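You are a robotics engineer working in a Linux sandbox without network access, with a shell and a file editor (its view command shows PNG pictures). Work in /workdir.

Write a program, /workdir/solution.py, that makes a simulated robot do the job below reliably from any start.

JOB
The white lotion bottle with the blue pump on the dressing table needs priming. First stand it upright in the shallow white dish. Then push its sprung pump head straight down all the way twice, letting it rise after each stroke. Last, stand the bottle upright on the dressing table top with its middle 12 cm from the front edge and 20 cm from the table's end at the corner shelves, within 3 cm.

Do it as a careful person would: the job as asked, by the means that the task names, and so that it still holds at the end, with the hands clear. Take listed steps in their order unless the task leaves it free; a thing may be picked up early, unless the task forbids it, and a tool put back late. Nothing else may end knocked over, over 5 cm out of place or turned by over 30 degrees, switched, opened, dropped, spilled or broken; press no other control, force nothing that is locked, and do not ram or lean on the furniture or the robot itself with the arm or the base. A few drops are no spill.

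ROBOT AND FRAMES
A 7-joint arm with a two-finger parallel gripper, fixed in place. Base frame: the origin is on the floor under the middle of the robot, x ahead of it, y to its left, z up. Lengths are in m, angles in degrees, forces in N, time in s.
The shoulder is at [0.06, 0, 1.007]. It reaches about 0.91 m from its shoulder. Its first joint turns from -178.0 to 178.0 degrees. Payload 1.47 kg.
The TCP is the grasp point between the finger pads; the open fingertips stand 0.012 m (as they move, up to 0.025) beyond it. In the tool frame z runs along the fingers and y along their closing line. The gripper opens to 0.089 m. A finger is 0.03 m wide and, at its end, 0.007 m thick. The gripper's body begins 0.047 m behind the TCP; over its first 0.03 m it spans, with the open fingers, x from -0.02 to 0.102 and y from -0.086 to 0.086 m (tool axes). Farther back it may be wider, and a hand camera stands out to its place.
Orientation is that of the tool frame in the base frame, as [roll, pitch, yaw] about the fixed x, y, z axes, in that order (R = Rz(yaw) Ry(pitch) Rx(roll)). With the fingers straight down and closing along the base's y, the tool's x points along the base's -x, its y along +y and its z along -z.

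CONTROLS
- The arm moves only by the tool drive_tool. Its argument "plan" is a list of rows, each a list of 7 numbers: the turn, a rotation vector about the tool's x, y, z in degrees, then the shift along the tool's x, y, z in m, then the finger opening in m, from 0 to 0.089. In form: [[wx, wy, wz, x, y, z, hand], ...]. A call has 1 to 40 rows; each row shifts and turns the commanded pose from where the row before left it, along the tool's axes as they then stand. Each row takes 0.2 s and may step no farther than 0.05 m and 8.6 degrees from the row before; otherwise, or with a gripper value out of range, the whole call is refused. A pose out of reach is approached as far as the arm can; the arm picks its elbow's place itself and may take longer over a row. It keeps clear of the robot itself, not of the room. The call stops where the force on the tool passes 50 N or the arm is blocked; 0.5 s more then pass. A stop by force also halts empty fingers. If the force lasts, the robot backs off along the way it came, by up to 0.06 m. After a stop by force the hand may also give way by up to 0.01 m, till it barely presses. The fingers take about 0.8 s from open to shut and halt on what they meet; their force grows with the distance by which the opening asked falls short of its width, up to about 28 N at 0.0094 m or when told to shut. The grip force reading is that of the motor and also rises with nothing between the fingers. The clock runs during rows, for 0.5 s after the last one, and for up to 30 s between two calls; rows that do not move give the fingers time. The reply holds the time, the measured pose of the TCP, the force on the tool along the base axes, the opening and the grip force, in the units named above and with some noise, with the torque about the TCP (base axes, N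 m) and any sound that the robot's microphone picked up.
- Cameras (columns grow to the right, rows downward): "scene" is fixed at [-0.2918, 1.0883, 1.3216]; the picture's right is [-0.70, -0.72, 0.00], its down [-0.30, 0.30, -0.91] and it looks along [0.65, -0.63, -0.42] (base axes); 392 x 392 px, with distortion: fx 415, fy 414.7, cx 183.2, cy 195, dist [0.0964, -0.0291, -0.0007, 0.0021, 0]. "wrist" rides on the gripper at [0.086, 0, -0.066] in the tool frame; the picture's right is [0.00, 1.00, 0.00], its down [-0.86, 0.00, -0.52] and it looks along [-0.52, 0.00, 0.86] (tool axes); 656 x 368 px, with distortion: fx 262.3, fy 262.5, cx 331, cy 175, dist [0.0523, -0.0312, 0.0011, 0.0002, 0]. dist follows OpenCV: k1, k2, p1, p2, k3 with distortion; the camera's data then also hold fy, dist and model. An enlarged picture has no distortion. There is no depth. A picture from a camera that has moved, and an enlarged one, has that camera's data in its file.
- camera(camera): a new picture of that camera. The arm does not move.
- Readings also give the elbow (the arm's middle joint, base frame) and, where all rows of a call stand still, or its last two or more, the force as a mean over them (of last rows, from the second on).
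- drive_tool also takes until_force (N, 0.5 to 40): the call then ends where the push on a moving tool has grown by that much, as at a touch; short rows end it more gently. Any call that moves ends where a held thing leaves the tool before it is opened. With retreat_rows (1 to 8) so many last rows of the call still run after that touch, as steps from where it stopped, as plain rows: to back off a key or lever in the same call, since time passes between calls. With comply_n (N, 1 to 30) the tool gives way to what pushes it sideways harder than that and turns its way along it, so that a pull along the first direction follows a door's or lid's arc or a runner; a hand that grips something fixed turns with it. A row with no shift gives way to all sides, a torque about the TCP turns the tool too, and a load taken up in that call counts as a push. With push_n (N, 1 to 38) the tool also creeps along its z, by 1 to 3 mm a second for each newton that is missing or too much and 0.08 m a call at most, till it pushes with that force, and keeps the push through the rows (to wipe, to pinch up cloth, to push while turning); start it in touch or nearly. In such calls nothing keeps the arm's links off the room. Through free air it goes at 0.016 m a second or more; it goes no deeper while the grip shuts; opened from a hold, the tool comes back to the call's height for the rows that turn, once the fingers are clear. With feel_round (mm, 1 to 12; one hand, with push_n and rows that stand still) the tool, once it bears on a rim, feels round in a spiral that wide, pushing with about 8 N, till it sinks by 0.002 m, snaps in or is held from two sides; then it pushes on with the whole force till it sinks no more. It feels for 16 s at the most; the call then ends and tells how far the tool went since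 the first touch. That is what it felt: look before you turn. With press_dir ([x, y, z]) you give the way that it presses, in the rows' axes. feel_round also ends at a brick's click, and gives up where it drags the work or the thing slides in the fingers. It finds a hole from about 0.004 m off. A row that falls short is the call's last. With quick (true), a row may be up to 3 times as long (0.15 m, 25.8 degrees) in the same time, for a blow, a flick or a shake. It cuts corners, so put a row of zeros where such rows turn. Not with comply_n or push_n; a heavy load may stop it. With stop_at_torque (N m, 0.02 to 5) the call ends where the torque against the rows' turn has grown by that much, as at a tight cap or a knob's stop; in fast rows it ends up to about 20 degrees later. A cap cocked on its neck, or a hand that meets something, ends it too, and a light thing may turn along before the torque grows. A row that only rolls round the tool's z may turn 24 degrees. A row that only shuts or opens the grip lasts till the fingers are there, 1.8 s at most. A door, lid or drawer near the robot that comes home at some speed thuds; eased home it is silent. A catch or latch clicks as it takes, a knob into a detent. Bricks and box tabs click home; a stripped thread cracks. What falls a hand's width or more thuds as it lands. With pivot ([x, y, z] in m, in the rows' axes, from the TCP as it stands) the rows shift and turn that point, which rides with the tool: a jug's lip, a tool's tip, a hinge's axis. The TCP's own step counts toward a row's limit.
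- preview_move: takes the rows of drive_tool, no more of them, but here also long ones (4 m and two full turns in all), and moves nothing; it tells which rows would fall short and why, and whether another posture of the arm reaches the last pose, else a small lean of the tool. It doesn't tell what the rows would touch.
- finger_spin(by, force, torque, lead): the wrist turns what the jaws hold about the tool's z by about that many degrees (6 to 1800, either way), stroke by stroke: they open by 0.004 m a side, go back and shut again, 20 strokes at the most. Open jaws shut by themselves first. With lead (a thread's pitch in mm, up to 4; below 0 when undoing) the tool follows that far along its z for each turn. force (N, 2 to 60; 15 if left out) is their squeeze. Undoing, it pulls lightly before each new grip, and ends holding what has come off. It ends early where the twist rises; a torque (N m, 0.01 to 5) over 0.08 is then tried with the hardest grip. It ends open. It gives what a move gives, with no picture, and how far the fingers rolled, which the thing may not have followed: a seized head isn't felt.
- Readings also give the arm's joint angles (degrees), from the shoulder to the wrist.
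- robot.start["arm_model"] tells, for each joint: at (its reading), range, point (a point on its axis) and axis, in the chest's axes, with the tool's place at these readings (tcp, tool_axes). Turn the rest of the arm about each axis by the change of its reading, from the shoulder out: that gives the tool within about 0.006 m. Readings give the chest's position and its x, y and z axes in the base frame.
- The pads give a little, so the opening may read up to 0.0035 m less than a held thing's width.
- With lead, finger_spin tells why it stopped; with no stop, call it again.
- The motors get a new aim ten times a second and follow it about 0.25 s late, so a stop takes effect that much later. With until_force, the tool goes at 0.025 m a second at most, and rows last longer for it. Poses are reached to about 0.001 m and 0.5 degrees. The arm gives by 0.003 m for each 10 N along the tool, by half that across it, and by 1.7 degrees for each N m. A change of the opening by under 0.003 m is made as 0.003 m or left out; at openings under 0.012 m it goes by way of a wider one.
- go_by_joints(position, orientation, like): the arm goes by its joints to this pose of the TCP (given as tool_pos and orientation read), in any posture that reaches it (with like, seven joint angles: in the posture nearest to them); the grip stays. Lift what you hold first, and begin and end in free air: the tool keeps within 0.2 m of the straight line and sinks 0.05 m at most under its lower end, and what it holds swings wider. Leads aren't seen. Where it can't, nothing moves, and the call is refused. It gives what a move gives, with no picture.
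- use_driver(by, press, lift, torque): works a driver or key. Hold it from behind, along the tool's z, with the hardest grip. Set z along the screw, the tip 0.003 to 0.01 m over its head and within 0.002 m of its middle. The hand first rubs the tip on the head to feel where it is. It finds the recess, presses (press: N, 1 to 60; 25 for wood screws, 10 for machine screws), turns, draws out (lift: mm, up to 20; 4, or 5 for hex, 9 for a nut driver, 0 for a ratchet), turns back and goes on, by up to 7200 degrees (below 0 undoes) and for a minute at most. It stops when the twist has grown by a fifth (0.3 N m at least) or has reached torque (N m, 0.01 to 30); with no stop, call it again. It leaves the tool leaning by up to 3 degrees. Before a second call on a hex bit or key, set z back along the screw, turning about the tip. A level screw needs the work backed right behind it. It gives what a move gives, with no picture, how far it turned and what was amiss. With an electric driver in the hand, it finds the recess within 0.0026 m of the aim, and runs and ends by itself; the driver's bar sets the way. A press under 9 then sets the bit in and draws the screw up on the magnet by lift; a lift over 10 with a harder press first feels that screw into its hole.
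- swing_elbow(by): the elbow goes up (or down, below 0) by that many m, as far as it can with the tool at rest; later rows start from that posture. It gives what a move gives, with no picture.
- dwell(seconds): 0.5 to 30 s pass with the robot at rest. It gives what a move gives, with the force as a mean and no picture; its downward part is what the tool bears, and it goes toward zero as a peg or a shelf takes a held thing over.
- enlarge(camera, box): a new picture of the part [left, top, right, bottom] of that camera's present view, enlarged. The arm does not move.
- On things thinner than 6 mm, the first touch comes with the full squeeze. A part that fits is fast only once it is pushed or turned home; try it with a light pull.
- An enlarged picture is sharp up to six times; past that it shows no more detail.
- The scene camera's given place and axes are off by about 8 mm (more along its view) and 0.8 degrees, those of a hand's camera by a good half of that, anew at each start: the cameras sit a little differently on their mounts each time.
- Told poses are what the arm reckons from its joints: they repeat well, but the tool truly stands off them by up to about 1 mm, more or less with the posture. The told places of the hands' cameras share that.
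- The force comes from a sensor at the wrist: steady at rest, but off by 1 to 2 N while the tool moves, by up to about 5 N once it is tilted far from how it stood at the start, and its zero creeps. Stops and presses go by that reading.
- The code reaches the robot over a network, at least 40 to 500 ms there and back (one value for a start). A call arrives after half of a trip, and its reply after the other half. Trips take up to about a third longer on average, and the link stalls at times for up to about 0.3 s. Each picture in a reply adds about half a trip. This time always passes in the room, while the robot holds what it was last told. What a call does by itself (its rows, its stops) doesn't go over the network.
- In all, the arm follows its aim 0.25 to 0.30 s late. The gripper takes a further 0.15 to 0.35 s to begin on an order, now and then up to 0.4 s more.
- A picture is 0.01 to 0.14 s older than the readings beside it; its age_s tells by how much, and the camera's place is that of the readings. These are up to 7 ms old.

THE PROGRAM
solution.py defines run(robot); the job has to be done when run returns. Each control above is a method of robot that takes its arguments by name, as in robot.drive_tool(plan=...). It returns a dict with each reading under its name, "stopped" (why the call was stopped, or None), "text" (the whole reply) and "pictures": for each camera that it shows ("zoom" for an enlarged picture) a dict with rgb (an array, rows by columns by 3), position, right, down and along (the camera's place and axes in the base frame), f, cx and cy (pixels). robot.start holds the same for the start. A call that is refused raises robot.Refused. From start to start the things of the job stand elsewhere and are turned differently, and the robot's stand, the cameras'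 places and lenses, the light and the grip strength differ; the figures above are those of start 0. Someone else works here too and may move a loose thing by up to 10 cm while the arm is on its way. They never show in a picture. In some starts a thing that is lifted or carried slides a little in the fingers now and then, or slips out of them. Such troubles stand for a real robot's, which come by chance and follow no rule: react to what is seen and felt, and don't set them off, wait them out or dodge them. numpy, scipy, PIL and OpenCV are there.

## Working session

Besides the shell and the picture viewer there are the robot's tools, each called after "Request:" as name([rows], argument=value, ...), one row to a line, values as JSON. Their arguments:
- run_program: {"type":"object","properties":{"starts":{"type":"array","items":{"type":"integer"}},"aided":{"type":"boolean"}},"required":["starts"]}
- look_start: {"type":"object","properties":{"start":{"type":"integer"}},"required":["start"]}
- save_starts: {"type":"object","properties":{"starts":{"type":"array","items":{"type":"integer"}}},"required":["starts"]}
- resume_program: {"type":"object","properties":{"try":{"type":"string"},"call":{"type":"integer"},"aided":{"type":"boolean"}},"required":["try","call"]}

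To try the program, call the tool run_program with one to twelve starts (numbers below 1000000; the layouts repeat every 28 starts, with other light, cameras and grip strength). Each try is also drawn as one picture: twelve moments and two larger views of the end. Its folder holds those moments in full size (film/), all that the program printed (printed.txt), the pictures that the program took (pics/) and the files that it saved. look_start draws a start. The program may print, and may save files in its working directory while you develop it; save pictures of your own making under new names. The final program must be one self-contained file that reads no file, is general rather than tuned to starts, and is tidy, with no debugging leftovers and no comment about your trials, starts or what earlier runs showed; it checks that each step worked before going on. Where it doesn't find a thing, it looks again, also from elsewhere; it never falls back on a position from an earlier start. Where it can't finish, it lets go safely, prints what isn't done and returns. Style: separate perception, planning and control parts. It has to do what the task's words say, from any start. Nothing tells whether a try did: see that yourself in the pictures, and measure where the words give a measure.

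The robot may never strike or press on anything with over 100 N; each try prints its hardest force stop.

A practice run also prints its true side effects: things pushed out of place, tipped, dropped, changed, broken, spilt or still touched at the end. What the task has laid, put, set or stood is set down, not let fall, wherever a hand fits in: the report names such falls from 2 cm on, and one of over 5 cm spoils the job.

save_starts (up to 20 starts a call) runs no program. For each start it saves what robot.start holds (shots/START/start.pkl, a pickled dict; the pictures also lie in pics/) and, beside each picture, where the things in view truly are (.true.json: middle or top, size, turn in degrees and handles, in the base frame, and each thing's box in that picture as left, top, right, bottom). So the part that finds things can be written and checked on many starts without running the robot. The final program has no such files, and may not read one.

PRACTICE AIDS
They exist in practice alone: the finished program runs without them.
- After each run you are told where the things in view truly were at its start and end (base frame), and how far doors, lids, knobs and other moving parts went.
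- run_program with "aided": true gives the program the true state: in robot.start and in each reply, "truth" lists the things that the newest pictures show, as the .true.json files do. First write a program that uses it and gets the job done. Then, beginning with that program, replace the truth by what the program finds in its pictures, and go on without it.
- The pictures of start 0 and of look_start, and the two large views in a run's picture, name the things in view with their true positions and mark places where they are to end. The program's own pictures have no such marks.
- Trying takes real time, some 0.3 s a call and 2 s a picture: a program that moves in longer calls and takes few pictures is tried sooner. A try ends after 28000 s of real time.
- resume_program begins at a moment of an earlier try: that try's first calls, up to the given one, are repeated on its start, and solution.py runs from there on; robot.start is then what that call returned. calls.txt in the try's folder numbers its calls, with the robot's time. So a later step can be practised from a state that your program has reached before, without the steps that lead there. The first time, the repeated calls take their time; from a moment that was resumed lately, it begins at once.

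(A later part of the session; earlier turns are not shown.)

```bash
cd /workdir && grep -n -i -A1 "press\|push\|w 0.0 " runs/005_start12/printed.txt | cut -c1-330 | head -60; echo; grep -n "w 0.0 " runs/006_start1/printed.txt | cut -c1-330 | head -30; grep -n "w 0.0 " runs/009_start4/log.txt runs/009_start4/printed.txt | cut -c1-330 | head -30
```

```text
30:30 go[0.5511 0.4128 0.965 ] t 47.0 [0.5516, 0.4126, 0.9653] [179.9, -75.1, 40.2] F [-0.7, -2.3, 0.1] M [0.08, -0.02, 0.18] w 0.0 22.4 q [48.6, 27.8, -10.3, 130.2, -2.2, -52.8, 5.8] None ['mean force: [-0.56, -2.24, 0.12]']
31-31 cam wrist [('bottle', [0.643, 0.491, 0.831], 0, None), ('t dish', [0.643, 0.49, 0.747], 0, None), ('e pump', [0.643, 0.481, 0.941], None, -0.0), (' brush', [0.484, 0.647, 0.751], 0, None)]
32:32 go[0.6275 0.4769 0.977 ] t 49.3 [0.6276, 0.4765, 0.9775] [179.9, -75.0, 40.1] F [-0.8, -2.6, 0.3] M [0.08, -0.01, 0.2] w 0.0 22.6 q [46.1, 38.7, -8.7, 106.6, -3.4, -40.1, 7.6] None []
33-33 cam wrist [('bottle', [0.643, 0.491, 0.831], 0, None), ('t dish', [0.643, 0.49, 0.747], 0, None), ('e pump', [0.643, 0.481, 0.941], None, -0.0), (' brush', [0.484, 0.647, 0.751], 0, None), ('ue box', [0.912, 0.601, 0.755], 0, None), ('tissue', [0.911, 0.6, 0.738], None, None)]
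--
36:36 go[0.6275 0.4769 0.971 ] t 53.0 [0.6275, 0.4767, 0.971] [179.9, -75.0, 40.1] F [-0.7, -2.2, 0.1] M [0.08, -0.01, 0.18] w 0.0 22.8 q [46.1, 39.6, -8.7, 106.4, -3.2, -40.9, 7.6] None ['mean force: [-0.55, -2.24, 0.04]']
37-37 cam wrist [('bottle', [0.643, 0.491, 0.831], 0, None), ('t dish', [0.643, 0.49, 0.747], 0, None), ('e pump', [0.643, 0.481, 0.941], None, -0.0), (' brush', [0.484, 0.647, 0.751], 0, None), ('ue box', [0.912, 0.601, 0.755], 0, None), ('tissue', [0.911, 0.6, 0.738], None, None)]
38:38 go[0.6275 0.4769 0.97  ] t 55.3 [0.6277, 0.4764, 0.9701] [179.9, -75.1, 40.1] F [-0.6, -2.3, -0.2] M [0.11, -0.04, 0.19] w 0.0 22.4 q [46.0, 39.7, -8.7, 106.4, -3.2, -41.0, 7.6] None ['mean force: [-0.71, -2.39, -0.06]']
39-39 cam wrist [('bottle', [0.643, 0.491, 0.831], 0, None), ('t dish', [0.643, 0.49, 0.747], 0, None), ('e pump', [0.643, 0.481, 0.941], None, -0.0), (' brush', [0.484, 0.647, 0.751], 0, None), ('ue box', [0.912, 0.601, 0.755], 0, None), ('tissue', [0.911, 0.6, 0.738], None, None)]
40:40 go[0.6275 0.4769 0.969 ] t 57.5 [0.6275, 0.4765, 0.9692] [179.9, -75.1, 40.1] F [-0.7, -2.4, 0.5] M [0.08, 0.01, 0.2] w 0.0 22.1 q [46.0, 39.8, -8.7, 106.4, -3.2, -41.1, 7.6] None ['mean force: [-0.79, -2.34, 0.25]']
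41-41 cam wrist [('bottle', [0.643, 0.491, 0.831], 0, None), ('t dish', [0.643, 0.49, 0.747], 0, None), ('e pump', [0.643, 0.481, 0.941], None, -0.0), (' brush', [0.484, 0.647, 0.751], 0, None), ('ue box', [0.912, 0.601, 0.755], 0, None), ('tissue', [0.911, 0.6, 0.738], None, None)]
42:42 go[0.6275 0.4769 0.968 ] t 59.7 [0.6275, 0.4765, 0.9687] [179.9, -75.1, 40.1] F [-0.7, -2.3, 1.4] M [0.1, -0.02, 0.19] w 0.0 22.4 q [46.0, 39.9, -8.7, 106.3, -3.2, -41.2, 7.5] None ['mean force: [-0.74, -2.3, 1.18]']
43-43 cam wrist [('bottle', [0.643, 0.491, 0.831], 0, None), ('t dish', [0.643, 0.49, 0.747], 0, None), ('e pump', [0.643, 0.481, 0.941], None, 0.0005), (' brush', [0.484, 0.647, 0.751], 0, None), ('ue box', [0.912, 0.601, 0.755], 0, None), ('tissue', [0.911, 0.6, 0.738], None, None)]
44:44 go[0.6275 0.4769 0.967 ] t 62.1 [0.6278, 0.4766, 0.968] [179.9, -75.1, 40.1] F [-1.1, -3.0, 2.6] M [0.09, -0.02, 0.2] w 0.0 21.8 q [46.0, 40.1, -8.7, 106.2, -3.1, -41.3, 7.5] None ['mean force: [-0.94, -2.95, 2.35]']
45-45 cam wrist [('bottle', [0.643, 0.491, 0.832], 0, None), ('t dish', [0.643, 0.49, 0.747], 0, None), ('e pump', [0.643, 0.481, 0.94], None, 0.0011), (' brush', [0.484, 0.647, 0.751], 0, None), ('ue box', [0.912, 0.601, 0.755], 0, None), ('tissue', [0.911, 0.6, 0.738], None, None)]
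46:46 go[0.6275 0.4769 0.966 ] t 64.3 [0.6276, 0.4764, 0.9675] [179.9, -75.3, 40.1] F [-1.0, -2.7, 3.3] M [0.09, -0.03, 0.18] w 0.0 21.8 q [46.0, 40.2, -8.7, 106.3, -3.1, -41.5, 7.5] None ['mean force: [-0.79, -2.83, 3.3]']
47-47 cam wrist [('bottle', [0.643, 0.491, 0.831], 0, None), ('t dish', [0.643, 0.49, 0.747], 0, None), ('e pump', [0.643, 0.481, 0.94], None, 0.0015), (' brush', [0.484, 0.647, 0.751], 0, None), ('ue box', [0.912, 0.601, 0.755], 0, None), ('tissue', [0.911, 0.6, 0.738], None, None)]
48:48 go[0.6275 0.4769 0.965 ] t 66.6 [0.6276, 0.4766, 0.9671] [180.0, -75.4, 40.1] F [-1.1, -2.8, 4.3] M [0.07, -0.01, 0.18] w 0.0 22.1 q [46.0, 40.3, -8.6, 106.2, -3.0, -41.7, 7.5] None ['mean force: [-1.1, -2.92, 4.11]']
49-49 cam wrist [('bottle', [0.643, 0.491, 0.831], 0, None), ('t dish', [0.643, 0.49, 0.747], 0, None), ('e pump', [0.643, 0.481, 0.939], None, 0.0019), (' brush', [0.484, 0.647, 0.751], 0, None), ('ue box', [0.912, 0.601, 0.755], 0, None), ('tissue', [0.911, 0.6, 0.738], None, None)]
50:50 go[0.6275 0.4769 0.964 ] t 68.8 [0.6279, 0.477, 0.9668] [179.9, -75.4, 40.1] F [-1.2, -2.9, 4.6] M [0.08, -0.03, 0.18] w 0.0 22.7 q [46.0, 40.4, -8.6, 106.1, -3.0, -41.7, 7.5] None ['mean force: [-1.2, -2.99, 4.5]']
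51-51 cam wrist [('bottle', [0.643, 0.491, 0.832], 0, None), ('t dish', [0.643, 0.49, 0.747], 0, None), ('e pump', [0.643, 0.481, 0.939], None, 0.0022), (' brush', [0.484, 0.647, 0.751], 0, None), ('ue box', [0.912, 0.601, 0.755], 0, None), ('tissue', [0.911, 0.6, 0.738], None, None)]
52:52 go[0.6275 0.4769 0.963 ] t 71.1 [0.6276, 0.4767, 0.9663] [180.0, -75.5, 40.1] F [-1.3, -3.3, 5.3] M [0.09, -0.03, 0.22] w 0.0 22.2 q [46.0, 40.5, -8.6, 106.1, -3.0, -41.9, 7.5] None ['mean force: [-1.42, -3.11, 5.24]']
53-53 cam wrist [('bottle', [0.643, 0.491, 0.832], 0, None), ('t dish', [0.643, 0.49, 0.747], 0, None), ('e pump', [0.643, 0.481, 0.939], None, 0.0025), (' brush', [0.484, 0.647, 0.751], 0, None), ('ue box', [0.912, 0.601, 0.755], 0, None), ('tissue', [0.911, 0.6, 0.738], None, None)]
54:54 go[0.6275 0.4769 0.962 ] t 73.5 [0.6275, 0.4766, 0.9658] [-180.0, -75.6, 40.1] F [-1.3, -3.3, 6.1] M [0.1, -0.03, 0.23] w 0.0 22.2 q [46.0, 40.6, -8.6, 106.1, -3.0, -42.1, 7.5] None ['mean force: [-1.46, -3.25, 6.02]']
55-55 cam wrist [('bottle', [0.643, 0.491, 0.832], 0, None), ('t dish', [0.643, 0.49, 0.747], 0, None), ('e pump', [0.643, 0.481, 0.938], None, 0.003), (' brush', [0.484, 0.647, 0.751], 0, None), ('ue box', [0.912, 0.601, 0.755], 0, None), ('tissue', [0.911, 0.6, 0.738], None, None)]
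56:56 go[0.6275 0.4769 0.961 ] t 75.7 [0.6279, 0.4772, 0.9656] [179.9, -75.6, 40.2] F [-1.2, -3.7, 6.5] M [0.14, -0.09, 0.23] w 0.0 22.2 q [47.5, 40.9, -10.8, 105.9, -3.6, -42.2, 9.3] None ['mean force: [-1.17, -3.62, 6.66]']
57-57 cam wrist [('bottle', [0.643, 0.491, 0.832], 0, None), ('t dish', [0.643, 0.49, 0.747], 0, None), ('e pump', [0.643, 0.481, 0.938], None, 0.0034), (' brush', [0.484, 0.647, 0.751], 0, None), ('ue box', [0.912, 0.601, 0.755], 0, None), ('tissue', [0.911, 0.6, 0.738], None, None)]
58:58 go[0.6275 0.4769 0.96  ] t 77.8 [0.6279, 0.4772, 0.9651] [179.9, -75.7, 40.2] F [-1.3, -3.4, 7.7] M [0.11, -0.06, 0.18] w 0.0 22.6 q [47.5, 41.1, -10.8, 105.9, -3.6, -42.4, 9.3] None ['mean force: [-1.43, -3.63, 7.42]']
59-59 cam wrist [('bottle', [0.643, 0.491, 0.832], 0, None), ('t dish', [0.643, 0.49, 0.747], 0, None), ('e pump', [0.643, 0.481, 0.938], None, 0.0038), (' brush', [0.484, 0.647, 0.751], 0, None), ('ue box', [0.912, 0.601, 0.755], 0, None), ('tissue', [0.911, 0.6, 0.738], None, None)]
60:60 go[0.6275 0.4769 0.959 ] t 80.0 [0.628, 0.4771, 0.9648] [179.9, -75.7, 40.2] F [-1.7, -3.7, 8.0] M [0.12, -0.08, 0.18] w 0.0 21.6 q [47.5, 41.1, -10.7, 105.9, -3.6, -42.4, 9.3] None ['mean force: [-1.45, -3.57, 7.67]']
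61-61 cam wrist [('bottle', [0.643, 0.491, 0.832], 0, None), ('t dish', [0.643, 0.49, 0.747], 0, None), ('e pump', [0.643, 0.481, 0.937], None, 0.004), (' brush', [0.484, 0.647, 0.751], 0, None), ('ue box', [0.912, 0.601, 0.755], 0, None), ('tissue', [0.911, 0.6, 0.738], None, None)]
62:62 go[0.6275 0.4769 0.958 ] t 82.4 [0.6281, 0.4771, 0.9643] [179.9, -75.8, 40.2] F [-1.6, -3.6, 8.7] M [0.13, -0.08, 0.18] w 0.0 21.8 q [47.5, 41.3, -10.7, 105.8, -3.6, -42.6, 9.3] None ['mean force: [-1.54, -3.7, 8.6]']
63-63 cam wrist [('bottle', [0.643, 0.491, 0.832], 0, None), ('t dish', [0.643, 0.49, 0.747], 0, None), ('e pump', [0.643, 0.482, 0.937], None, 0.0044), (' brush', [0.484, 0.647, 0.751], 0, None), ('ue box', [0.912, 0.601, 0.755], 0, None), ('tissue', [0.911, 0.6, 0.738], None, None)]
64:64 go[0.6275 0.4769 0.957 ] t 84.6 [0.628, 0.4772, 0.9636] [179.9, -75.9, 40.2] F [-1.9, -3.8, 9.4] M [0.15, -0.11, 0.17] w 0.0 22.2 q [47.5, 41.4, -10.7, 105.7, -3.5, -42.8, 9.3] None ['mean force: [-1.63, -3.78, 9.36]']
65-65 cam wrist [('bottle', [0.643, 0.491, 0.832], 0, None), ('t dish', [0.643, 0.49, 0.747], 0, None), ('e pump', [0.643, 0.482, 0.937], None, 0.0049), (' brush', [0.484, 0.647, 0.751], 0, None), ('ue box', [0.912, 0.601, 0.755], 0, None), ('tissue', [0.911, 0.6, 0.738], None, None)]
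66:66 go[0.6275 0.4769 0.956 ] t 86.9 [0.6281, 0.4773, 0.9634] [179.9, -76.0, 40.2] F [-1.8, -4.1, 9.7] M [0.16, -0.11, 0.21] w 0.0 22.4 q [47.4, 41.5, -10.7, 105.7, -3.5, -42.8, 9.3] None ['mean force: [-1.67, -3.81, 9.64]']
67-67 cam wrist [('bottle', [0.644, 0.491, 0.832], 0, None), ('t dish', [0.643, 0.49, 0.747], 0, None), ('e pump', [0.643, 0.482, 0.936], None, 0.005), (' brush', [0.484, 0.647, 0.751], 0, None), ('ue box', [0.912, 0.601, 0.755], 0, None), ('tissue', [0.911, 0.6, 0.738], None, None)]
68:68 go[0.6275 0.4769 0.955 ] t 89.2 [0.6283, 0.4774, 0.9631] [179.9, -76.0, 40.2] F [-1.5, -3.7, 10.2] M [0.16, -0.12, 0.2] w 0.0 21.6 q [47.4, 41.6, -10.7, 105.6, -3.5, -43.0, 9.3] None ['mean force: [-1.68, -3.89, 10.21]']
69-69 cam wrist [('bottle', [0.644, 0.491, 0.832], 0, None), ('t dish', [0.643, 0.49, 0.747], 0, None), ('e pump', [0.644, 0.482, 0.936], None, 0.0054), (' brush', [0.484, 0.647, 0.751], 0, None), ('ue box', [0.912, 0.601, 0.755], 0, None), ('tissue', [0.911, 0.6, 0.738], None, None)]
70:70 go[0.6275 0.4769 0.954 ] t 91.5 [0.629, 0.4774, 0.9629] [179.9, -76.2, 40.2] F [-1.7, -4.1, 10.8] M [0.18, -0.14, 0.22] w 0.0 22.1 q [47.4, 41.8, -10.7, 105.4, -3.5, -43.1, 9.2] None ['mean force: [-1.8, -3.92, 10.93]']
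71-71 cam wrist [('bottle', [0.644, 0.491, 0.832], 0, None), ('t dish', [0.643, 0.49, 0.747], 0, None), ('e pump', [0.644, 0.482, 0.936], None, 0.0058), (' brush', [0.484, 0.647, 0.751], 0, None), ('ue box', [0.912, 0.601, 0.755], 0, None), ('tissue', [0.911, 0.6, 0.738], None, None)]
72:72 go[0.6275 0.4769 0.953 ] t 93.7 [0.6292, 0.4777, 0.9625] [179.9, -76.3, 40.1] F [-1.8, -4.3, 11.4] M [0.21, -0.16, 0.24] w 0.0 21.8 q [47.4, 42.0, -10.7, 105.3, -3.4, -43.3, 9.2] None ['mean force: [-1.79, -4.1, 11.54]']
73-73 cam wrist [('bottle', [0.644, 0.492, 0.832], 0, None), ('t dish', [0.643, 0.49, 0.747], 0, None), ('e pump', [0.644, 0.482, 0.935], None, 0.0062), (' brush', [0.484, 0.647, 0.751], 0, None), ('ue box', [0.912, 0.601, 0.755], 0, None), ('tissue', [0.911, 0.6, 0.738], None, None)]
74:74 go[0.6275 0.4769 0.952 ] t 96.1 [0.6283, 0.4774, 0.9621] [179.9, -76.3, 40.2] F [-1.7, -3.8, 12.1] M [0.16, -0.13, 0.19] w 0.0 22.1 q [47.4, 42.0, -10.7, 105.5, -3.4, -43.5, 9.2] None ['mean force: [-1.78, -4.16, 12.0]']
75-75 cam wrist [('bottle', [0.644, 0.491, 0.832], 0, None), ('t dish', [0.643, 0.49, 0.747], 0, None), ('e pump', [0.644, 0.482, 0.935], None, 0.0064), (' brush', [0.484, 0.647, 0.751], 0, None), ('ue box', [0.912, 0.601, 0.755], 0, None), ('tissue', [0.911, 0.6, 0.738], None, None)]
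76:76 go[0.6275 0.4769 0.951 ] t 98.6 [0.6286, 0.4778, 0.9618] [180.0, -76.4, 40.1] F [-1.7, -4.1, 12.5] M [0.19, -0.14, 0.22] w 0.0 22.6 q [47.4, 42.1, -10.7, 105.3, -3.3, -43.6, 9.2] None ['mean force: [-1.93, -4.1, 12.61]']
77-77 cam wrist [('bottle', [0.644, 0.492, 0.832], 0, None), ('t dish', [0.643, 0.49, 0.747], 0, None), ('e pump', [0.644, 0.482, 0.935], None, 0.0067), (' brush', [0.484, 0.647, 0.751], 0, None), ('ue box', [0.912, 0.601, 0.755], 0, None), ('tissue', [0.911, 0.6, 0.738], None, None)]
78:78 go[0.6275 0.4769 0.95  ] t 100.8 [0.6286, 0.4774, 0.9613] [180.0, -76.5, 40.1] F [-2.2, -4.0, 13.3] M [0.2, -0.16, 0.2] w 0.0 22.2 q [47.4, 42.2, -10.7, 105.4, -3.4, -43.8, 9.2] None ['mean force: [-2.14, -4.04, 13.2]']
79-79 cam wrist [('bottle', [0.644, 0.491, 0.832], 0, None), ('t dish', [0.643, 0.49, 0.747], 0, None), ('e pump', [0.644, 0.482, 0.934], None, 0.0071), (' brush', [0.484, 0.647, 0.751], 0, None), ('ue box', [0.912, 0.601, 0.755], 0, None), ('tissue', [0.911, 0.6, 0.738], None, None)]
80:80 go[0.6275 0.4769 0.949 ] t 103.0 [0.6289, 0.4779, 0.9612] [180.0, -76.5, 40.1] F [-2.1, -4.3, 13.3] M [0.23, -0.19, 0.22] w 0.0 22.1 q [47.4, 42.3, -10.7, 105.2, -3.3, -43.8, 9.2] None ['mean force: [-2.18, -4.21, 13.49]']
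81-81 cam wrist [('bottle', [0.644, 0.492, 0.832], 0, None), ('t dish', [0.643, 0.49, 0.747], 0, None), ('e pump', [0.644, 0.482, 0.934], None, 0.0073), (' brush', [0.484, 0.647, 0.751], 0, None), ('ue box', [0.912, 0.601, 0.755], 0, None), ('tissue', [0.911, 0.6, 0.738], None, None)]
82:82 go[0.6275 0.4769 0.948 ] t 105.2 [0.6289, 0.4778, 0.9606] [180.0, -76.6, 40.1] F [-2.4, -4.4, 14.8] M [0.2, -0.15, 0.21] w 0.0 21.8 q [47.4, 42.5, -10.7, 105.2, -3.2, -44.0, 9.2] None ['mean force: [-2.26, -4.45, 14.43]']
83-83 cam wrist [('bottle', [0.644, 0.492, 0.832], 0, None), ('t dish', [0.643, 0.49, 0.747], 0, None), ('e pump', [0.644, 0.482, 0.934], None, 0.0078), (' brush', [0.484, 0.647, 0.751], 0, None), ('ue box', [0.912, 0.601, 0.755], 0, None), ('tissue', [0.911, 0.6, 0.738], None, None)]
84:84 go[0.6275 0.4769 0.947 ] t 107.4 [0.629, 0.4775, 0.9601] [-180.0, -76.7, 40.1] F [-2.7, -4.2, 15.4] M [0.22, -0.17, 0.18] w 0.0 22.0 q [47.3, 42.6, -10.6, 105.1, -3.2, -44.2, 9.2] None ['mean force: [-2.6, -4.28, 15.26]']
85-85 cam wrist [('bottle', [0.644, 0.492, 0.832], 0, None), ('t dish', [0.644, 0.49, 0.747], 0, None), ('e pump', [0.644, 0.482, 0.933], None, 0.0082), (' brush', [0.484, 0.647, 0.751], 0, None), ('ue box', [0.912, 0.601, 0.755], 0, None), ('tissue', [0.911, 0.6, 0.738], None, None)]
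86:86 go[0.6275 0.4769 0.946 ] t 109.8 [0.629, 0.4777, 0.9597] [-180.0, -76.8, 40.1] F [-2.7, -4.6, 15.7] M [0.24, -0.19, 0.21] w 0.0 22.0 q [47.4, 42.7, -10.6, 105.1, -3.2, -44.2, 9.1] None ['mean force: [-2.58, -4.42, 15.68]']
87-87 cam wrist [('bottle', [0.644, 0.492, 0.832], 0, None), ('t dish', [0.644, 0.49, 0.747], 0, None), ('e pump', [0.644, 0.482, 0.933], None, 0.0084), (' brush', [0.484, 0.647, 0.751], 0, None), ('ue box', [0.912, 0.601, 0.755], 0, None), ('tissue', [0.911, 0.6, 0.738], None, None)]
88:88 go[0.6275 0.4769 0.945 ] t 112.1 [0.6292, 0.4781, 0.9592] [180.0, -76.9, 40.1] F [-2.7, -4.4, 16.7] M [0.23, -0.19, 0.19] w 0.0 21.8 q [47.4, 42.9, -10.6, 104.9, -3.1, -44.4, 9.1] None ['mean force: [-2.51, -4.49, 16.4]']
89-89 cam wrist [('bottle', [0.645, 0.492, 0.832], 0, None), ('t dish', [0.644, 0.491, 0.747], 0, None), ('e pump', [0.645, 0.483, 0.933], None, 0.0089), (' brush', [0.484, 0.647, 0.751], 0, None), ('ue box', [0.912, 0.601, 0.755], 0, None), ('tissue', [0.911, 0.6, 0.738], None, None)]
90:90 go[0.6275 0.4769 0.944 ] t 114.4 [0.6288, 0.4779, 0.9588] [180.0, -77.0, 40.1] F [-2.7, -4.7, 17.6] M [0.21, -0.18, 0.2] w 0.0 22.2 q [47.4, 43.0, -10.6, 105.0, -3.0, -44.6, 9.1] None ['mean force: [-2.46, -4.66, 17.24]']

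29:29 go[0.5348 0.5193 0.985 ] t 32.9 [0.5353, 0.5179, 0.9843] [-179.2, -75.3, 47.0] F [0.4, -0.9, 0.6] M [-0.03, 0.06, 0.13] w 0.0 22.5 q [53.0, 32.6, -7.7, 116.3, -3.2, -44.1, 6.2] None []
30:30 go[0.6223 0.615  0.979 ] t 34.9 [0.6221, 0.6134, 0.9787] [-179.2, -75.3, 47.0] F [0.5, -0.8, 0.6] M [-0.03, 0.05, 0.13] w 0.0 22.4 q [49.5, 53.7, -4.8, 78.1, -4.6, -27.1, 7.8] None ['mean force: [0.81, -0.43, 0.57]']
31:31 go[0.6218 0.6145 0.961 ] t 36.9 [0.6219, 0.6143, 0.9658] [-179.3, -75.8, 47.1] F [-0.2, -1.9, 5.6] M [0.01, 0.01, 0.14] w 0.0 21.6 q [49.7, 55.7, -5.1, 77.3, -4.1, -28.9, 7.6] None ['mean force: [-0.18, -1.77, 5.43]']
32:32 go[0.6214 0.614  0.953 ] t 38.5 [0.6218, 0.6139, 0.9636] [-179.5, -76.5, 47.3] F [1.6, -0.4, 9.8] M [0.1, -0.09, 0.12] w 0.0 21.9 q [49.8, 56.3, -5.2, 77.1, -3.7, -30.0, 7.4] None ['mean force: [1.55, -0.57, 9.74]']
33:33 go[0.621  0.6136 0.945 ] t 40.1 [0.6216, 0.6139, 0.9615] [-179.5, -77.1, 47.3] F [1.1, -1.3, 13.7] M [0.13, -0.12, 0.11] w 0.0 21.9 q [49.9, 56.9, -5.3, 76.9, -3.5, -30.9, 7.3] None ['mean force: [0.98, -1.31, 13.72]']
34:34 go[0.6206 0.6131 0.937 ] t 41.7 [0.6216, 0.6139, 0.9591] [-179.4, -77.7, 47.2] F [-0.3, -2.9, 18.7] M [0.19, -0.18, 0.11] w 0.0 21.9 q [49.9, 57.6, -5.4, 76.6, -3.2, -31.8, 7.2] None ['mean force: [-0.32, -2.86, 18.69]']
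35:35 go[0.6201 0.6126 0.929 ] t 43.3 [0.6213, 0.6137, 0.957] [-179.2, -78.4, 47.0] F [0.0, -2.0, 22.7] M [0.26, -0.23, 0.1] w 0.0 22.0 q [50.0, 58.3, -5.4, 76.3, -3.0, -32.9, 7.1] None ['mean force: [-0.1, -1.98, 22.69]']
36:36 go[0.6197 0.6122 0.921 ] t 44.9 [0.6211, 0.6136, 0.9548] [-179.2, -78.9, 47.0] F [-1.3, -3.5, 27.2] M [0.29, -0.26, 0.1] w 0.0 21.9 q [50.0, 58.9, -5.4, 75.9, -2.9, -33.7, 7.0] None ['mean force: [-1.42, -3.5, 27.21]']
37:37 go[0.6193 0.6118 0.913 ] t 47.0 [0.6216, 0.6145, 0.9621] [-179.5, -80.7, 47.3] F [-0.5, -2.5, 9.8] M [0.05, -0.06, 0.1] w 0.0 22.1 q [50.0, 59.3, -5.4, 75.3, -2.4, -35.3, 6.5] stopped in row 5: the arm was blocked; the commanded pose is now the measured one ['mean force: [-2.47, -4.83, 32.42]', 'stops so far: 1', 'stopped 
39:39 go[0.6223 0.615  0.979 ] t 48.9 [0.6226, 0.6147, 0.9689] [180.0, -73.7, 47.4] F [0.2, -0.9, 0.3] M [0.0, 0.02, 0.11] w 0.0 23.0 q [49.9, 54.3, -5.0, 77.6, -3.6, -25.6, 7.0] None ['mean force: [0.22, -0.83, 1.02]', 'stops so far: 1']
41:41 go[0.6219 0.6145 0.961 ] t 51.0 [0.6229, 0.6151, 0.9633] [-179.9, -75.1, 47.3] F [-0.9, -1.9, 11.4] M [0.07, -0.06, 0.1] w 0.0 21.8 q [50.0, 55.8, -5.2, 77.0, -3.1, -27.8, 6.8] None ['mean force: [-0.97, -1.96, 11.28]', 'stops so far: 1']
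42:42 go[0.6208 0.6134 0.953 ] t 52.5 [0.622, 0.6141, 0.9616] [-179.8, -75.7, 47.2] F [0.8, -0.6, 14.8] M [0.17, -0.14, 0.11] w 0.0 21.9 q [50.1, 56.2, -5.4, 77.2, -2.8, -29.1, 6.7] None ['mean force: [0.76, -0.41, 14.67]', 'stops so far: 1']
43:43 go[0.6205 0.613  0.945 ] t 54.1 [0.622, 0.614, 0.9591] [-179.8, -76.4, 47.2] F [0.5, -0.8, 19.5] M [0.23, -0.2, 0.09] w 0.0 22.4 q [50.2, 56.9, -5.4, 76.9, -2.5, -30.0, 6.6] None ['mean force: [0.52, -0.79, 19.46]', 'stops so far: 1']
44:44 go[0.62   0.6125 0.937 ] t 55.7 [0.6219, 0.6137, 0.9569] [-179.7, -77.0, 47.2] F [0.4, -0.7, 24.2] M [0.28, -0.25, 0.1] w 0.0 22.0 q [50.2, 57.6, -5.5, 76.6, -2.4, -31.1, 6.6] None ['mean force: [0.38, -0.69, 24.09]', 'stops so far: 1']
45:45 go[0.6196 0.6121 0.929 ] t 57.8 [0.6217, 0.6146, 0.9632] [-179.9, -78.7, 47.4] F [-0.1, -2.4, 8.9] M [0.06, -0.05, 0.13] w 0.0 21.3 q [50.4, 57.8, -5.6, 76.3, -1.8, -32.7, 6.2] stopped in row 5: the arm was blocked; the commanded pose is now the measured one ['mean force: [0.72, -1.16, 27.97]', 'stops so far: 2', 'stopped 
47:47 go[0.6223 0.615  0.979 ] t 59.5 [0.6222, 0.6145, 0.9701] [179.4, -73.7, 47.9] F [0.3, -0.5, 0.5] M [-0.03, 0.03, 0.07] w 0.0 22.3 q [49.9, 54.0, -4.8, 77.8, -3.2, -25.6, 6.4] None ['mean force: [0.25, -0.57, 0.44]', 'stops so far: 2']
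49:49 go[0.5348 0.5193 0.985 ] t 61.0 [0.5348, 0.5197, 0.9776] [179.7, -73.8, 47.8] F [0.1, -0.6, 0.2] M [0.0, 0.02, 0.07] w 0.0 22.4 q [52.4, 32.6, -6.3, 116.2, -1.8, -42.6, 4.4] None ['stops so far: 2']
runs/009_start4/log.txt:33:33 go[0.3601 0.453  0.985 ] t 42.9 [0.3604, 0.4528, 0.985] [179.8, -74.6, 57.0] F [-0.5, 1.0, 0.3] M [-0.09, 0.01, -0.13] w 0.0 22.9 q [58.7, 11.9, -2.9, 151.2, -1.3, -57.8, 1.0] None ['mean force: [-0.67, 1.01, 0.28]']
runs/009_start4/log.txt:34:34 go[0.4318 0.5611 0.977 ] t 45.1 [0.4311, 0.561, 0.9774] [179.8, -74.6, 57.0] F [-0.7, 1.2, 0.6] M [-0.13, 0.03, -0.16] w 0.0 22.7 q [59.7, 29.1, -4.3, 123.6, -1.9, -47.2, 3.1] None ['mean force: [-0.49, 1.49, 0.65]']
runs/009_start4/log.txt:35:35 go[0.4312 0.5602 0.954 ] t 47.5 [0.4312, 0.561, 0.9639] [-180.0, -75.8, 56.9] F [-2.2, -0.1, 10.1] M [0.03, -0.07, -0.17] w 0.0 22.1 q [59.4, 32.0, -4.1, 123.0, -1.8, -50.7, 3.0] None ['mean force: [-2.25, -0.14, 10.22]']
runs/009_start4/log.txt:36:36 go[0.4285 0.5561 0.894 ] t 50.8 [0.4319, 0.5612, 0.9625] [-179.6, -80.0, 56.5] F [-2.1, -0.3, 10.1] M [0.1, -0.09, -0.17] w 0.0 22.0 q [58.9, 35.5, -3.5, 121.6, -1.3, -57.1, 2.7] stopped in row 13: the force on the tool changed by as much as was asked; the commanded pose now lies on the row's line, 
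runs/009_start4/log.txt:37:37 up t 52.6 [0.4311, 0.5614, 0.9832] [-179.8, -78.8, 56.7] F [-0.8, 0.9, 0.9] M [-0.15, 0.06, -0.15] w 0.0 22.8 q [58.9, 31.2, -3.3, 122.9, -1.5, -52.9, 2.4] None ['mean force: [-0.58, 1.14, 0.77]']
runs/009_start4/log.txt:39:39 go[0.4318 0.5611 0.977 ] t 54.5 [0.4321, 0.5608, 0.9767] [179.7, -75.0, 56.7] F [-0.9, 1.2, 0.8] M [-0.15, 0.04, -0.18] w 0.0 23.0 q [59.2, 29.4, -3.4, 123.4, -0.9, -47.8, 2.1] None ['mean force: [-0.86, 1.16, 0.42]']
runs/009_start4/log.txt:40:40 go[0.4312 0.5602 0.954 ] t 56.9 [0.4328, 0.5609, 0.9637] [179.7, -76.2, 56.7] F [-0.8, 0.8, 10.6] M [-0.01, -0.06, -0.19] w 0.0 21.6 q [59.0, 32.4, -3.2, 122.7, -0.7, -51.2, 2.0] None ['mean force: [-1.17, 0.4, 10.54]']
runs/009_start4/log.txt:41:41 go[0.4285 0.5561 0.894 ] t 60.2 [0.4337, 0.5623, 0.9623] [179.5, -80.5, 56.9] F [-2.0, -0.2, 10.8] M [0.04, -0.07, -0.2] w 0.0 22.2 q [58.5, 36.0, -2.7, 121.1, -0.4, -57.5, 1.7] stopped in row 13: the force on the tool changed by as much as was asked; the commanded pose now lies on the row's line, a
runs/009_start4/log.txt:42:42 up t 62.0 [0.4331, 0.5622, 0.9841] [179.6, -79.2, 56.8] F [-0.9, 1.2, 0.7] M [-0.13, 0.04, -0.19] w 0.0 22.8 q [58.4, 31.6, -2.5, 122.4, -0.4, -53.2, 1.5] None ['mean force: [-0.73, 1.22, 0.64]']
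runs/009_start4/log.txt:44:44 go[0.3601 0.453  0.985 ] t 63.9 [0.36, 0.4526, 0.9845] [-179.3, -75.2, 55.7] F [-1.1, 1.3, 0.3] M [-0.11, 0.01, -0.21] w 0.0 23.2 q [58.1, 12.6, -1.7, 151.2, -0.2, -59.0, 0.6] None []
```

Request:
run_program(starts=[4,5,6,7,8,9,10,11,12,13,14,15], aided=true)

```text
start 4: the program ran to its end; ended at 158 s after 113 calls; force stops 0; side effects: none; picture: runs/011_start4/film.png
truly, at the start (base frame, m): body lotion pump bottle middle [0.662, 0.458, 0.823], turned -131.0 degrees; trinket dish middle [0.443, 0.578, 0.747], turned 136.0 degrees; body lotion pump bottle pump middle [0.668, 0.466, 0.933], slid to -0.0 (shut 0.0, open 0.013); dressing table top top [0.594, 0.538, 0.735], turned -45.0 degrees
truly, at the end (base frame, m): body lotion pump bottle middle [0.366, 0.65, 0.823], turned -106.0 degrees; trinket dish middle [0.443, 0.578, 0.747], turned 137.0 degrees; body lotion pump bottle pump middle [0.368, 0.659, 0.933], slid to -0.0 (shut 0.0, open 0.013); dressing table top top [0.594, 0.538, 0.735], turned -45.0 degrees; makeup brush middle [0.369, 0.762, 0.751], turned -20.0 degrees
truly, parts that move: body lotion pump bottle pump slides from 0 (shut) to 13 (open) mm: -0 at the start, -0 to 5.3 on the way, -0 at the end; top drawer slides from 0 (shut) to 410 (open) mm: 0 at the start, 0 to 0 on the way, 0 at the end; brush drawer slides from 0 (shut) to 410 (open) mm: 0 at the start, 0 to 0 on the way, 0 at the end
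The bottle slid by 37 mm in the fingers.
Done: stand the bottle in the dish
The pump was pressed 15 mm deep.
Done: first pump stroke
The pump was pressed 16 mm deep.
Done: second pump stroke
Done: stand the bottle at its place

start 5: the program ran to its end; ended at 120 s after 100 calls; force stops 0; side effects: none; picture: runs/011_start5/film.png
truly, at the start (base frame, m): body lotion pump bottle middle [0.68, 0.393, 0.823], turned -153.0 degrees; trinket dish middle [0.619, 0.635, 0.747], turned 83.0 degrees; body lotion pump bottle pump middle [0.689, 0.398, 0.933], slid to -0.0 (shut 0.0, open 0.013); dressing table top top [0.559, 0.573, 0.735], turned -45.0 degrees
truly, at the end (base frame, m): body lotion pump bottle middle [0.331, 0.684, 0.823], turned -117.0 degrees; trinket dish middle [0.619, 0.635, 0.747], turned 83.0 degrees; body lotion pump bottle pump middle [0.336, 0.693, 0.933], slid to -0.0 (shut 0.0, open 0.013); dressing table top top [0.559, 0.573, 0.735], turned -45.0 degrees; makeup brush middle [0.385, 0.747, 0.751], turned -20.0 degrees
truly, parts that move: body lotion pump bottle pump slides from 0 (shut) to 13 (open) mm: -0 at the start, -0 to 4.5 on the way, -0 at the end; top drawer slides from 0 (shut) to 410 (open) mm: 0 at the start, 0 to 0 on the way, 0 at the end; brush drawer slides from 0 (shut) to 410 (open) mm: 0 at the start, 0 to 0 on the way, 0 at the end
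Done: stand the bottle in the dish
The pump was pressed 16 mm deep.
Done: first pump stroke
The pump was pressed 15 mm deep.
Done: second pump stroke
Done: stand the bottle at its place

start 6: the program ran to its end; ended at 146 s after 102 calls; force stops 0; side effects: none; picture: runs/011_start6/film.png
truly, at the start (base frame, m): body lotion pump bottle middle [0.761, 0.352, 0.823], turned -59.0 degrees; trinket dish middle [0.701, 0.495, 0.747], turned 26.0 degrees; body lotion pump bottle pump middle [0.756, 0.361, 0.933], slid to -0.0 (shut 0.0, open 0.013); dressing table top top [0.594, 0.537, 0.735], turned -45.0 degrees
truly, at the end (base frame, m): body lotion pump bottle middle [0.365, 0.649, 0.823], turned -21.0 degrees; trinket dish middle [0.701, 0.495, 0.747], turned 26.0 degrees; body lotion pump bottle pump middle [0.356, 0.652, 0.933], slid to -0.0 (shut 0.0, open 0.013); dressing table top top [0.594, 0.537, 0.735], turned -45.0 degrees; makeup brush middle [0.506, 0.626, 0.751], turned -20.0 degrees
truly, parts that move: body lotion pump bottle pump slides from 0 (shut) to 13 (open) mm: -0 at the start, -0 to 5.8 on the way, -0 at the end; mirror light switch turns from -10 (shut) to 10 (open) degrees: -10 at the start, -10 to -10 on the way, -10 at the end
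Done: stand the bottle in the dish
The pump was pressed 16 mm deep.
Done: first pump stroke
The pump was pressed 16 mm deep.
Done: second pump stroke
Done: stand the bottle at its place

start 7: the program ran to its end; ended at 134 s after 94 calls; force stops 0; side effects: none; picture: runs/011_start7/film.png
truly, at the start (base frame, m): body lotion pump bottle middle [0.615, 0.508, 0.823], turned 14.0 degrees; trinket dish middle [0.473, 0.592, 0.747], turned 165.0 degrees; body lotion pump bottle pump middle [0.605, 0.506, 0.933], slid to -0.0 (shut 0.0, open 0.013); dressing table top top [0.558, 0.573, 0.735], turned -45.0 degrees
truly, at the end (base frame, m): body lotion pump bottle middle [0.33, 0.683, 0.823], turned 39.0 degrees; trinket dish middle [0.473, 0.592, 0.747], turned 165.0 degrees; body lotion pump bottle pump middle [0.322, 0.677, 0.933], slid to -0.0 (shut 0.0, open 0.013); dressing table top top [0.558, 0.573, 0.735], turned -45.0 degrees; makeup brush middle [0.364, 0.767, 0.751], turned -20.0 degrees
truly, parts that move: body lotion pump bottle pump slides from 0 (shut) to 13 (open) mm: -0 at the start, -0 to 5 on the way, -0 at the end; top drawer slides from 0 (shut) to 410 (open) mm: 0 at the start, 0 to 0 on the way, 0 at the end; brush drawer slides from 0 (shut) to 410 (open) mm: 0 at the start, 0 to 0 on the way, 0 at the end
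Done: stand the bottle in the dish
The pump was pressed 16 mm deep.
Done: first pump stroke
The pump was pressed 16 mm deep.
Done: second pump stroke
Done: stand the bottle at its place

start 8: the program ran to its end; ended at 110 s after 94 calls; force stops 0; side effects: none; picture: runs/011_start8/film.png
truly, at the start (base frame, m): body lotion pump bottle middle [0.62, 0.453, 0.823], turned 13.0 degrees; trinket dish middle [0.449, 0.489, 0.747], turned 110.0 degrees; body lotion pump bottle pump middle [0.611, 0.451, 0.933], slid to -0.0 (shut 0.0, open 0.013); dressing table top top [0.594, 0.537, 0.735], turned -45.0 degrees
truly, at the end (base frame, m): body lotion pump bottle middle [0.364, 0.649, 0.823], turned 39.0 degrees; trinket dish middle [0.449, 0.489, 0.747], turned 110.0 degrees; body lotion pump bottle pump middle [0.356, 0.643, 0.933], slid to -0.0 (shut 0.0, open 0.013); dressing table top top [0.594, 0.537, 0.735], turned -45.0 degrees; makeup brush middle [0.523, 0.609, 0.751], turned -20.0 degrees
truly, parts that move: body lotion pump bottle pump slides from 0 (shut) to 13 (open) mm: -0 at the start, -0 to 6.9 on the way, -0 at the end; top drawer slides from 0 (shut) to 410 (open) mm: 0 at the start, 0 to 0 on the way, 0 at the end; brush drawer slides from 0 (shut) to 410 (open) mm: 0 at the start, 0 to 0 on the way, 0 at the end
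Done: stand the bottle in the dish
The pump was pressed 15 mm deep.
Done: first pump stroke
The pump was pressed 15 mm deep.
Done: second pump stroke
Done: stand the bottle at its place

start 9: the program ran to its end; ended at 126 s after 100 calls; force stops 0; side effects: none; picture: runs/011_start9/film.png
truly, at the start (base frame, m): body lotion pump bottle middle [0.821, -0.278, 0.823], turned 98.0 degrees; trinket dish middle [0.867, -0.134, 0.747], turned 18.0 degrees; body lotion pump bottle pump middle [0.822, -0.288, 0.933], slid to -0.0 (shut 0.0, open 0.013); dressing table top top [0.85, -0.04, 0.735], turned -90.0 degrees
truly, at the end (base frame, m): body lotion pump bottle middle [0.767, 0.201, 0.823], turned 133.0 degrees; trinket dish middle [0.867, -0.134, 0.747], turned 19.0 degrees; body lotion pump bottle pump middle [0.774, 0.194, 0.933], slid to -0.0 (shut 0.0, open 0.013); dressing table top top [0.85, -0.04, 0.735], turned -90.0 degrees; makeup brush middle [0.85, 0.048, 0.751], turned -65.0 degrees
truly, parts that move: body lotion pump bottle pump slides from 0 (shut) to 13 (open) mm: -0 at the start, -0 to 4.1 on the way, -0 at the end; mirror light switch turns from -10 (shut) to 10 (open) degrees: -10 at the start, -10 to -10 on the way, -10 at the end; top drawer slides from 0 (shut) to 410 (open) mm: 0 at the start, 0 to 0 on the way, 0 at the end; brush drawer slides from 0 (shut) to 410 (open) mm: 0 at the start, 0 to 0 on the way, 0 at the end
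Done: stand the bottle in the dish
The pump was pressed 16 mm deep.
Done: first pump stroke
The pump was pressed 16 mm deep.
Done: second pump stroke
Done: stand the bottle at its place

start 10: the program ran to its end; ended at 139 s after 94 calls; force stops 0; side effects: none; picture: runs/011_start10/film.png
truly, at the start (base frame, m): body lotion pump bottle middle [0.656, 0.443, 0.823], turned -165.0 degrees; trinket dish middle [0.609, 0.607, 0.747], turned -9.0 degrees; body lotion pump bottle pump middle [0.666, 0.445, 0.933], slid to -0.0 (shut 0.0, open 0.013); dressing table top top [0.629, 0.502, 0.735], turned -45.0 degrees
truly, at the end (base frame, m): body lotion pump bottle middle [0.4, 0.612, 0.823], turned -141.0 degrees; trinket dish middle [0.609, 0.607, 0.747], turned -9.0 degrees; body lotion pump bottle pump middle [0.408, 0.618, 0.933], slid to -0.0 (shut 0.0, open 0.013); dressing table top top [0.629, 0.502, 0.735], turned -45.0 degrees; makeup brush middle [0.44, 0.691, 0.751], turned -20.0 degrees
truly, parts that move: body lotion pump bottle pump slides from 0 (shut) to 13 (open) mm: -0 at the start, -0 to 6.5 on the way, -0 at the end; top drawer slides from 0 (shut) to 410 (open) mm: 0 at the start, 0 to 0 on the way, 0 at the end; brush drawer slides from 0 (shut) to 410 (open) mm: 0 at the start, 0 to 0 on the way, 0 at the end
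Done: stand the bottle in the dish
The pump was pressed 15 mm deep.
Done: first pump stroke
The pump was pressed 16 mm deep.
Done: second pump stroke
Done: stand the bottle at its place

start 11: the program ran to its end; ended at 247 s after 149 calls; force stops 0; side effects: none; picture: runs/011_start11/film.png
truly, at the start (base frame, m): body lotion pump bottle middle [0.707, 0.477, 0.823], turned -30.0 degrees; trinket dish middle [0.59, 0.565, 0.747], turned 22.0 degrees; body lotion pump bottle pump middle [0.699, 0.482, 0.933], slid to -0.0 (shut 0.0, open 0.013); dressing table top top [0.629, 0.573, 0.735], turned -45.0 degrees
truly, at the end (base frame, m): body lotion pump bottle middle [0.4, 0.684, 0.823], turned 3.0 degrees; trinket dish middle [0.59, 0.569, 0.747], turned 27.0 degrees; body lotion pump bottle pump middle [0.39, 0.683, 0.933], slid to -0.0 (shut 0.0, open 0.013); dressing table top top [0.629, 0.573, 0.735], turned -45.0 degrees; makeup brush middle [0.414, 0.788, 0.751], turned -20.0 degrees
truly, parts that move: body lotion pump bottle pump slides from 0 (shut) to 13 (open) mm: -0 at the start, -0 to 3.9 on the way, -0 at the end; top drawer slides from 0 (shut) to 410 (open) mm: 0 at the start, 0 to 0 on the way, 0 at the end; brush drawer slides from 0 (shut) to 410 (open) mm: 0 at the start, 0 to 0 on the way, 0 at the end
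The bottle slid by 36 mm in the fingers.
The bottle slid by 27 mm in the fingers.
Done: stand the bottle in the dish
The pump was pressed 16 mm deep.
Done: first pump stroke
The pump was pressed 16 mm deep.
Done: second pump stroke
The bottle has shifted in the fingers, and the camera can't tell how.
Done: stand the bottle at its place

start 12: the program ran to its end; ended at 159 s after 98 calls; force stops 0; side effects: none; picture: runs/011_start12/film.png
truly, at the start (base frame, m): body lotion pump bottle middle [0.771, 0.341, 0.823], turned 73.0 degrees; trinket dish middle [0.643, 0.49, 0.747], turned -20.0 degrees; body lotion pump bottle pump middle [0.768, 0.332, 0.933], slid to -0.0 (shut 0.0, open 0.013); dressing table top top [0.594, 0.538, 0.735], turned -45.0 degrees
truly, at the end (base frame, m): body lotion pump bottle middle [0.363, 0.645, 0.823], turned 111.0 degrees; trinket dish middle [0.643, 0.49, 0.747], turned -20.0 degrees; body lotion pump bottle pump middle [0.366, 0.636, 0.933], slid to -0.0 (shut 0.0, open 0.013); dressing table top top [0.594, 0.538, 0.735], turned -45.0 degrees; makeup brush middle [0.484, 0.647, 0.751], turned -20.0 degrees; lipstick carton middle [0.296, 0.721, 0.612], turned -47.0 degrees
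truly, parts that move: body lotion pump bottle pump slides from 0 (shut) to 13 (open) mm: -0 at the start, -0 to 5.2 on the way, -0 at the end; mirror light switch turns from -10 (shut) to 10 (open) degrees: -10 at the start, -10 to -10 on the way, -10 at the end; top drawer slides from 0 (shut) to 410 (open) mm: 0 at the start, 0 to 0 on the way, 0 at the end; brush drawer slides from 0 (shut) to 410 (open) mm: 0 at the start, 0 to 0 on the way, 0 at the end
Done: stand the bottle in the dish
The pump was pressed 15 mm deep.
Done: first pump stroke
The pump was pressed 16 mm deep.
Done: second pump stroke
Done: stand the bottle at its place

start 13: the program ran to its end; ended at 117 s after 102 calls; force stops 0; side effects: none; picture: runs/011_start13/film.png
truly, at the start (base frame, m): body lotion pump bottle middle [0.786, 0.279, 0.823], turned -41.0 degrees; trinket dish middle [0.675, 0.49, 0.747], turned -50.0 degrees; body lotion pump bottle pump middle [0.779, 0.285, 0.933], slid to -0.0 (shut 0.0, open 0.013); dressing table top top [0.629, 0.502, 0.735], turned -45.0 degrees
truly, at the end (base frame, m): body lotion pump bottle middle [0.403, 0.613, 0.823], turned -2.0 degrees; trinket dish middle [0.675, 0.49, 0.747], turned -50.0 degrees; body lotion pump bottle pump middle [0.393, 0.613, 0.933], slid to -0.0 (shut 0.0, open 0.013); dressing table top top [0.629, 0.502, 0.735], turned -45.0 degrees; makeup brush middle [0.544, 0.588, 0.751], turned -20.0 degrees
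truly, parts that move: body lotion pump bottle pump slides from 0 (shut) to 13 (open) mm: -0 at the start, -0 to 6.3 on the way, -0 at the end; mirror light switch turns from -10 (shut) to 10 (open) degrees: -10 at the start, -10 to -10 on the way, -10 at the end; top drawer slides from 0 (shut) to 410 (open) mm: 0 at the start, 0 to 0 on the way, 0 at the end; brush drawer slides from 0 (shut) to 410 (open) mm: 0 at the start, 0 to 0 on the way, 0 at the end
The bottle slid by 22 mm in the fingers.
Done: stand the bottle in the dish
The pump was pressed 16 mm deep.
Done: first pump stroke
The pump was pressed 16 mm deep.
Done: second pump stroke
Done: stand the bottle at its place

start 14: the program ran to its end; ended at 162 s after 102 calls; force stops 0; side effects: none; picture: runs/011_start14/film.png
truly, at the start (base frame, m): body lotion pump bottle middle [0.782, 0.406, 0.823], turned -140.0 degrees; trinket dish middle [0.596, 0.421, 0.747], turned -107.0 degrees; body lotion pump bottle pump middle [0.789, 0.413, 0.933], slid to -0.0 (shut 0.0, open 0.013); dressing table top top [0.629, 0.573, 0.735], turned -45.0 degrees
truly, at the end (base frame, m): body lotion pump bottle middle [0.402, 0.684, 0.823], turned -106.0 degrees; trinket dish middle [0.596, 0.421, 0.747], turned -107.0 degrees; body lotion pump bottle pump middle [0.405, 0.694, 0.933], slid to -0.0 (shut 0.0, open 0.013); dressing table top top [0.629, 0.573, 0.735], turned -45.0 degrees; makeup brush middle [0.558, 0.644, 0.751], turned -20.0 degrees
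truly, parts that move: body lotion pump bottle pump slides from 0 (shut) to 13 (open) mm: -0 at the start, -0 to 5.7 on the way, -0 at the end; top drawer slides from 0 (shut) to 410 (open) mm: 0 at the start, 0 to 0 on the way, 0 at the end; brush drawer slides from 0 (shut) to 410 (open) mm: 0 at the start, 0 to 0 on the way, 0 at the end
Done: stand the bottle in the dish
The pump was pressed 16 mm deep.
Done: first pump stroke
The pump was pressed 16 mm deep.
Done: second pump stroke
Done: stand the bottle at its place

start 15: the program ran to its end; ended at 147 s after 100 calls; force stops 0; side effects: none; picture: runs/011_start15/film.png
truly, at the start (base frame, m): body lotion pump bottle middle [0.757, 0.353, 0.823], turned 118.0 degrees; trinket dish middle [0.678, 0.54, 0.747], turned -144.0 degrees; body lotion pump bottle pump middle [0.762, 0.344, 0.933], slid to -0.0 (shut 0.0, open 0.013); dressing table top top [0.594, 0.538, 0.735], turned -45.0 degrees
truly, at the end (base frame, m): body lotion pump bottle middle [0.361, 0.645, 0.823], turned 157.0 degrees; trinket dish middle [0.678, 0.54, 0.747], turned -144.0 degrees; body lotion pump bottle pump middle [0.37, 0.641, 0.933], slid to -0.0 (shut 0.0, open 0.013); dressing table top top [0.594, 0.538, 0.735], turned -45.0 degrees; makeup brush middle [0.483, 0.648, 0.751], turned -20.0 degrees
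truly, parts that move: body lotion pump bottle pump slides from 0 (shut) to 13 (open) mm: -0 at the start, -0 to 4.4 on the way, -0 at the end; mirror light switch turns from -10 (shut) to 10 (open) degrees: -10 at the start, -10 to -10 on the way, -10 at the end; top drawer slides from 0 (shut) to 410 (open) mm: 0 at the start, 0 to 0 on the way, 0 at the end; brush drawer slides from 0 (shut) to 410 (open) mm: 0 at the start, 0 to 0 on the way, 0 at the end
Done: stand the bottle in the dish
The pump was pressed 16 mm deep.
Done: first pump stroke
The pump was pressed 16 mm deep.
Done: second pump stroke
Done: stand the bottle at its place
```

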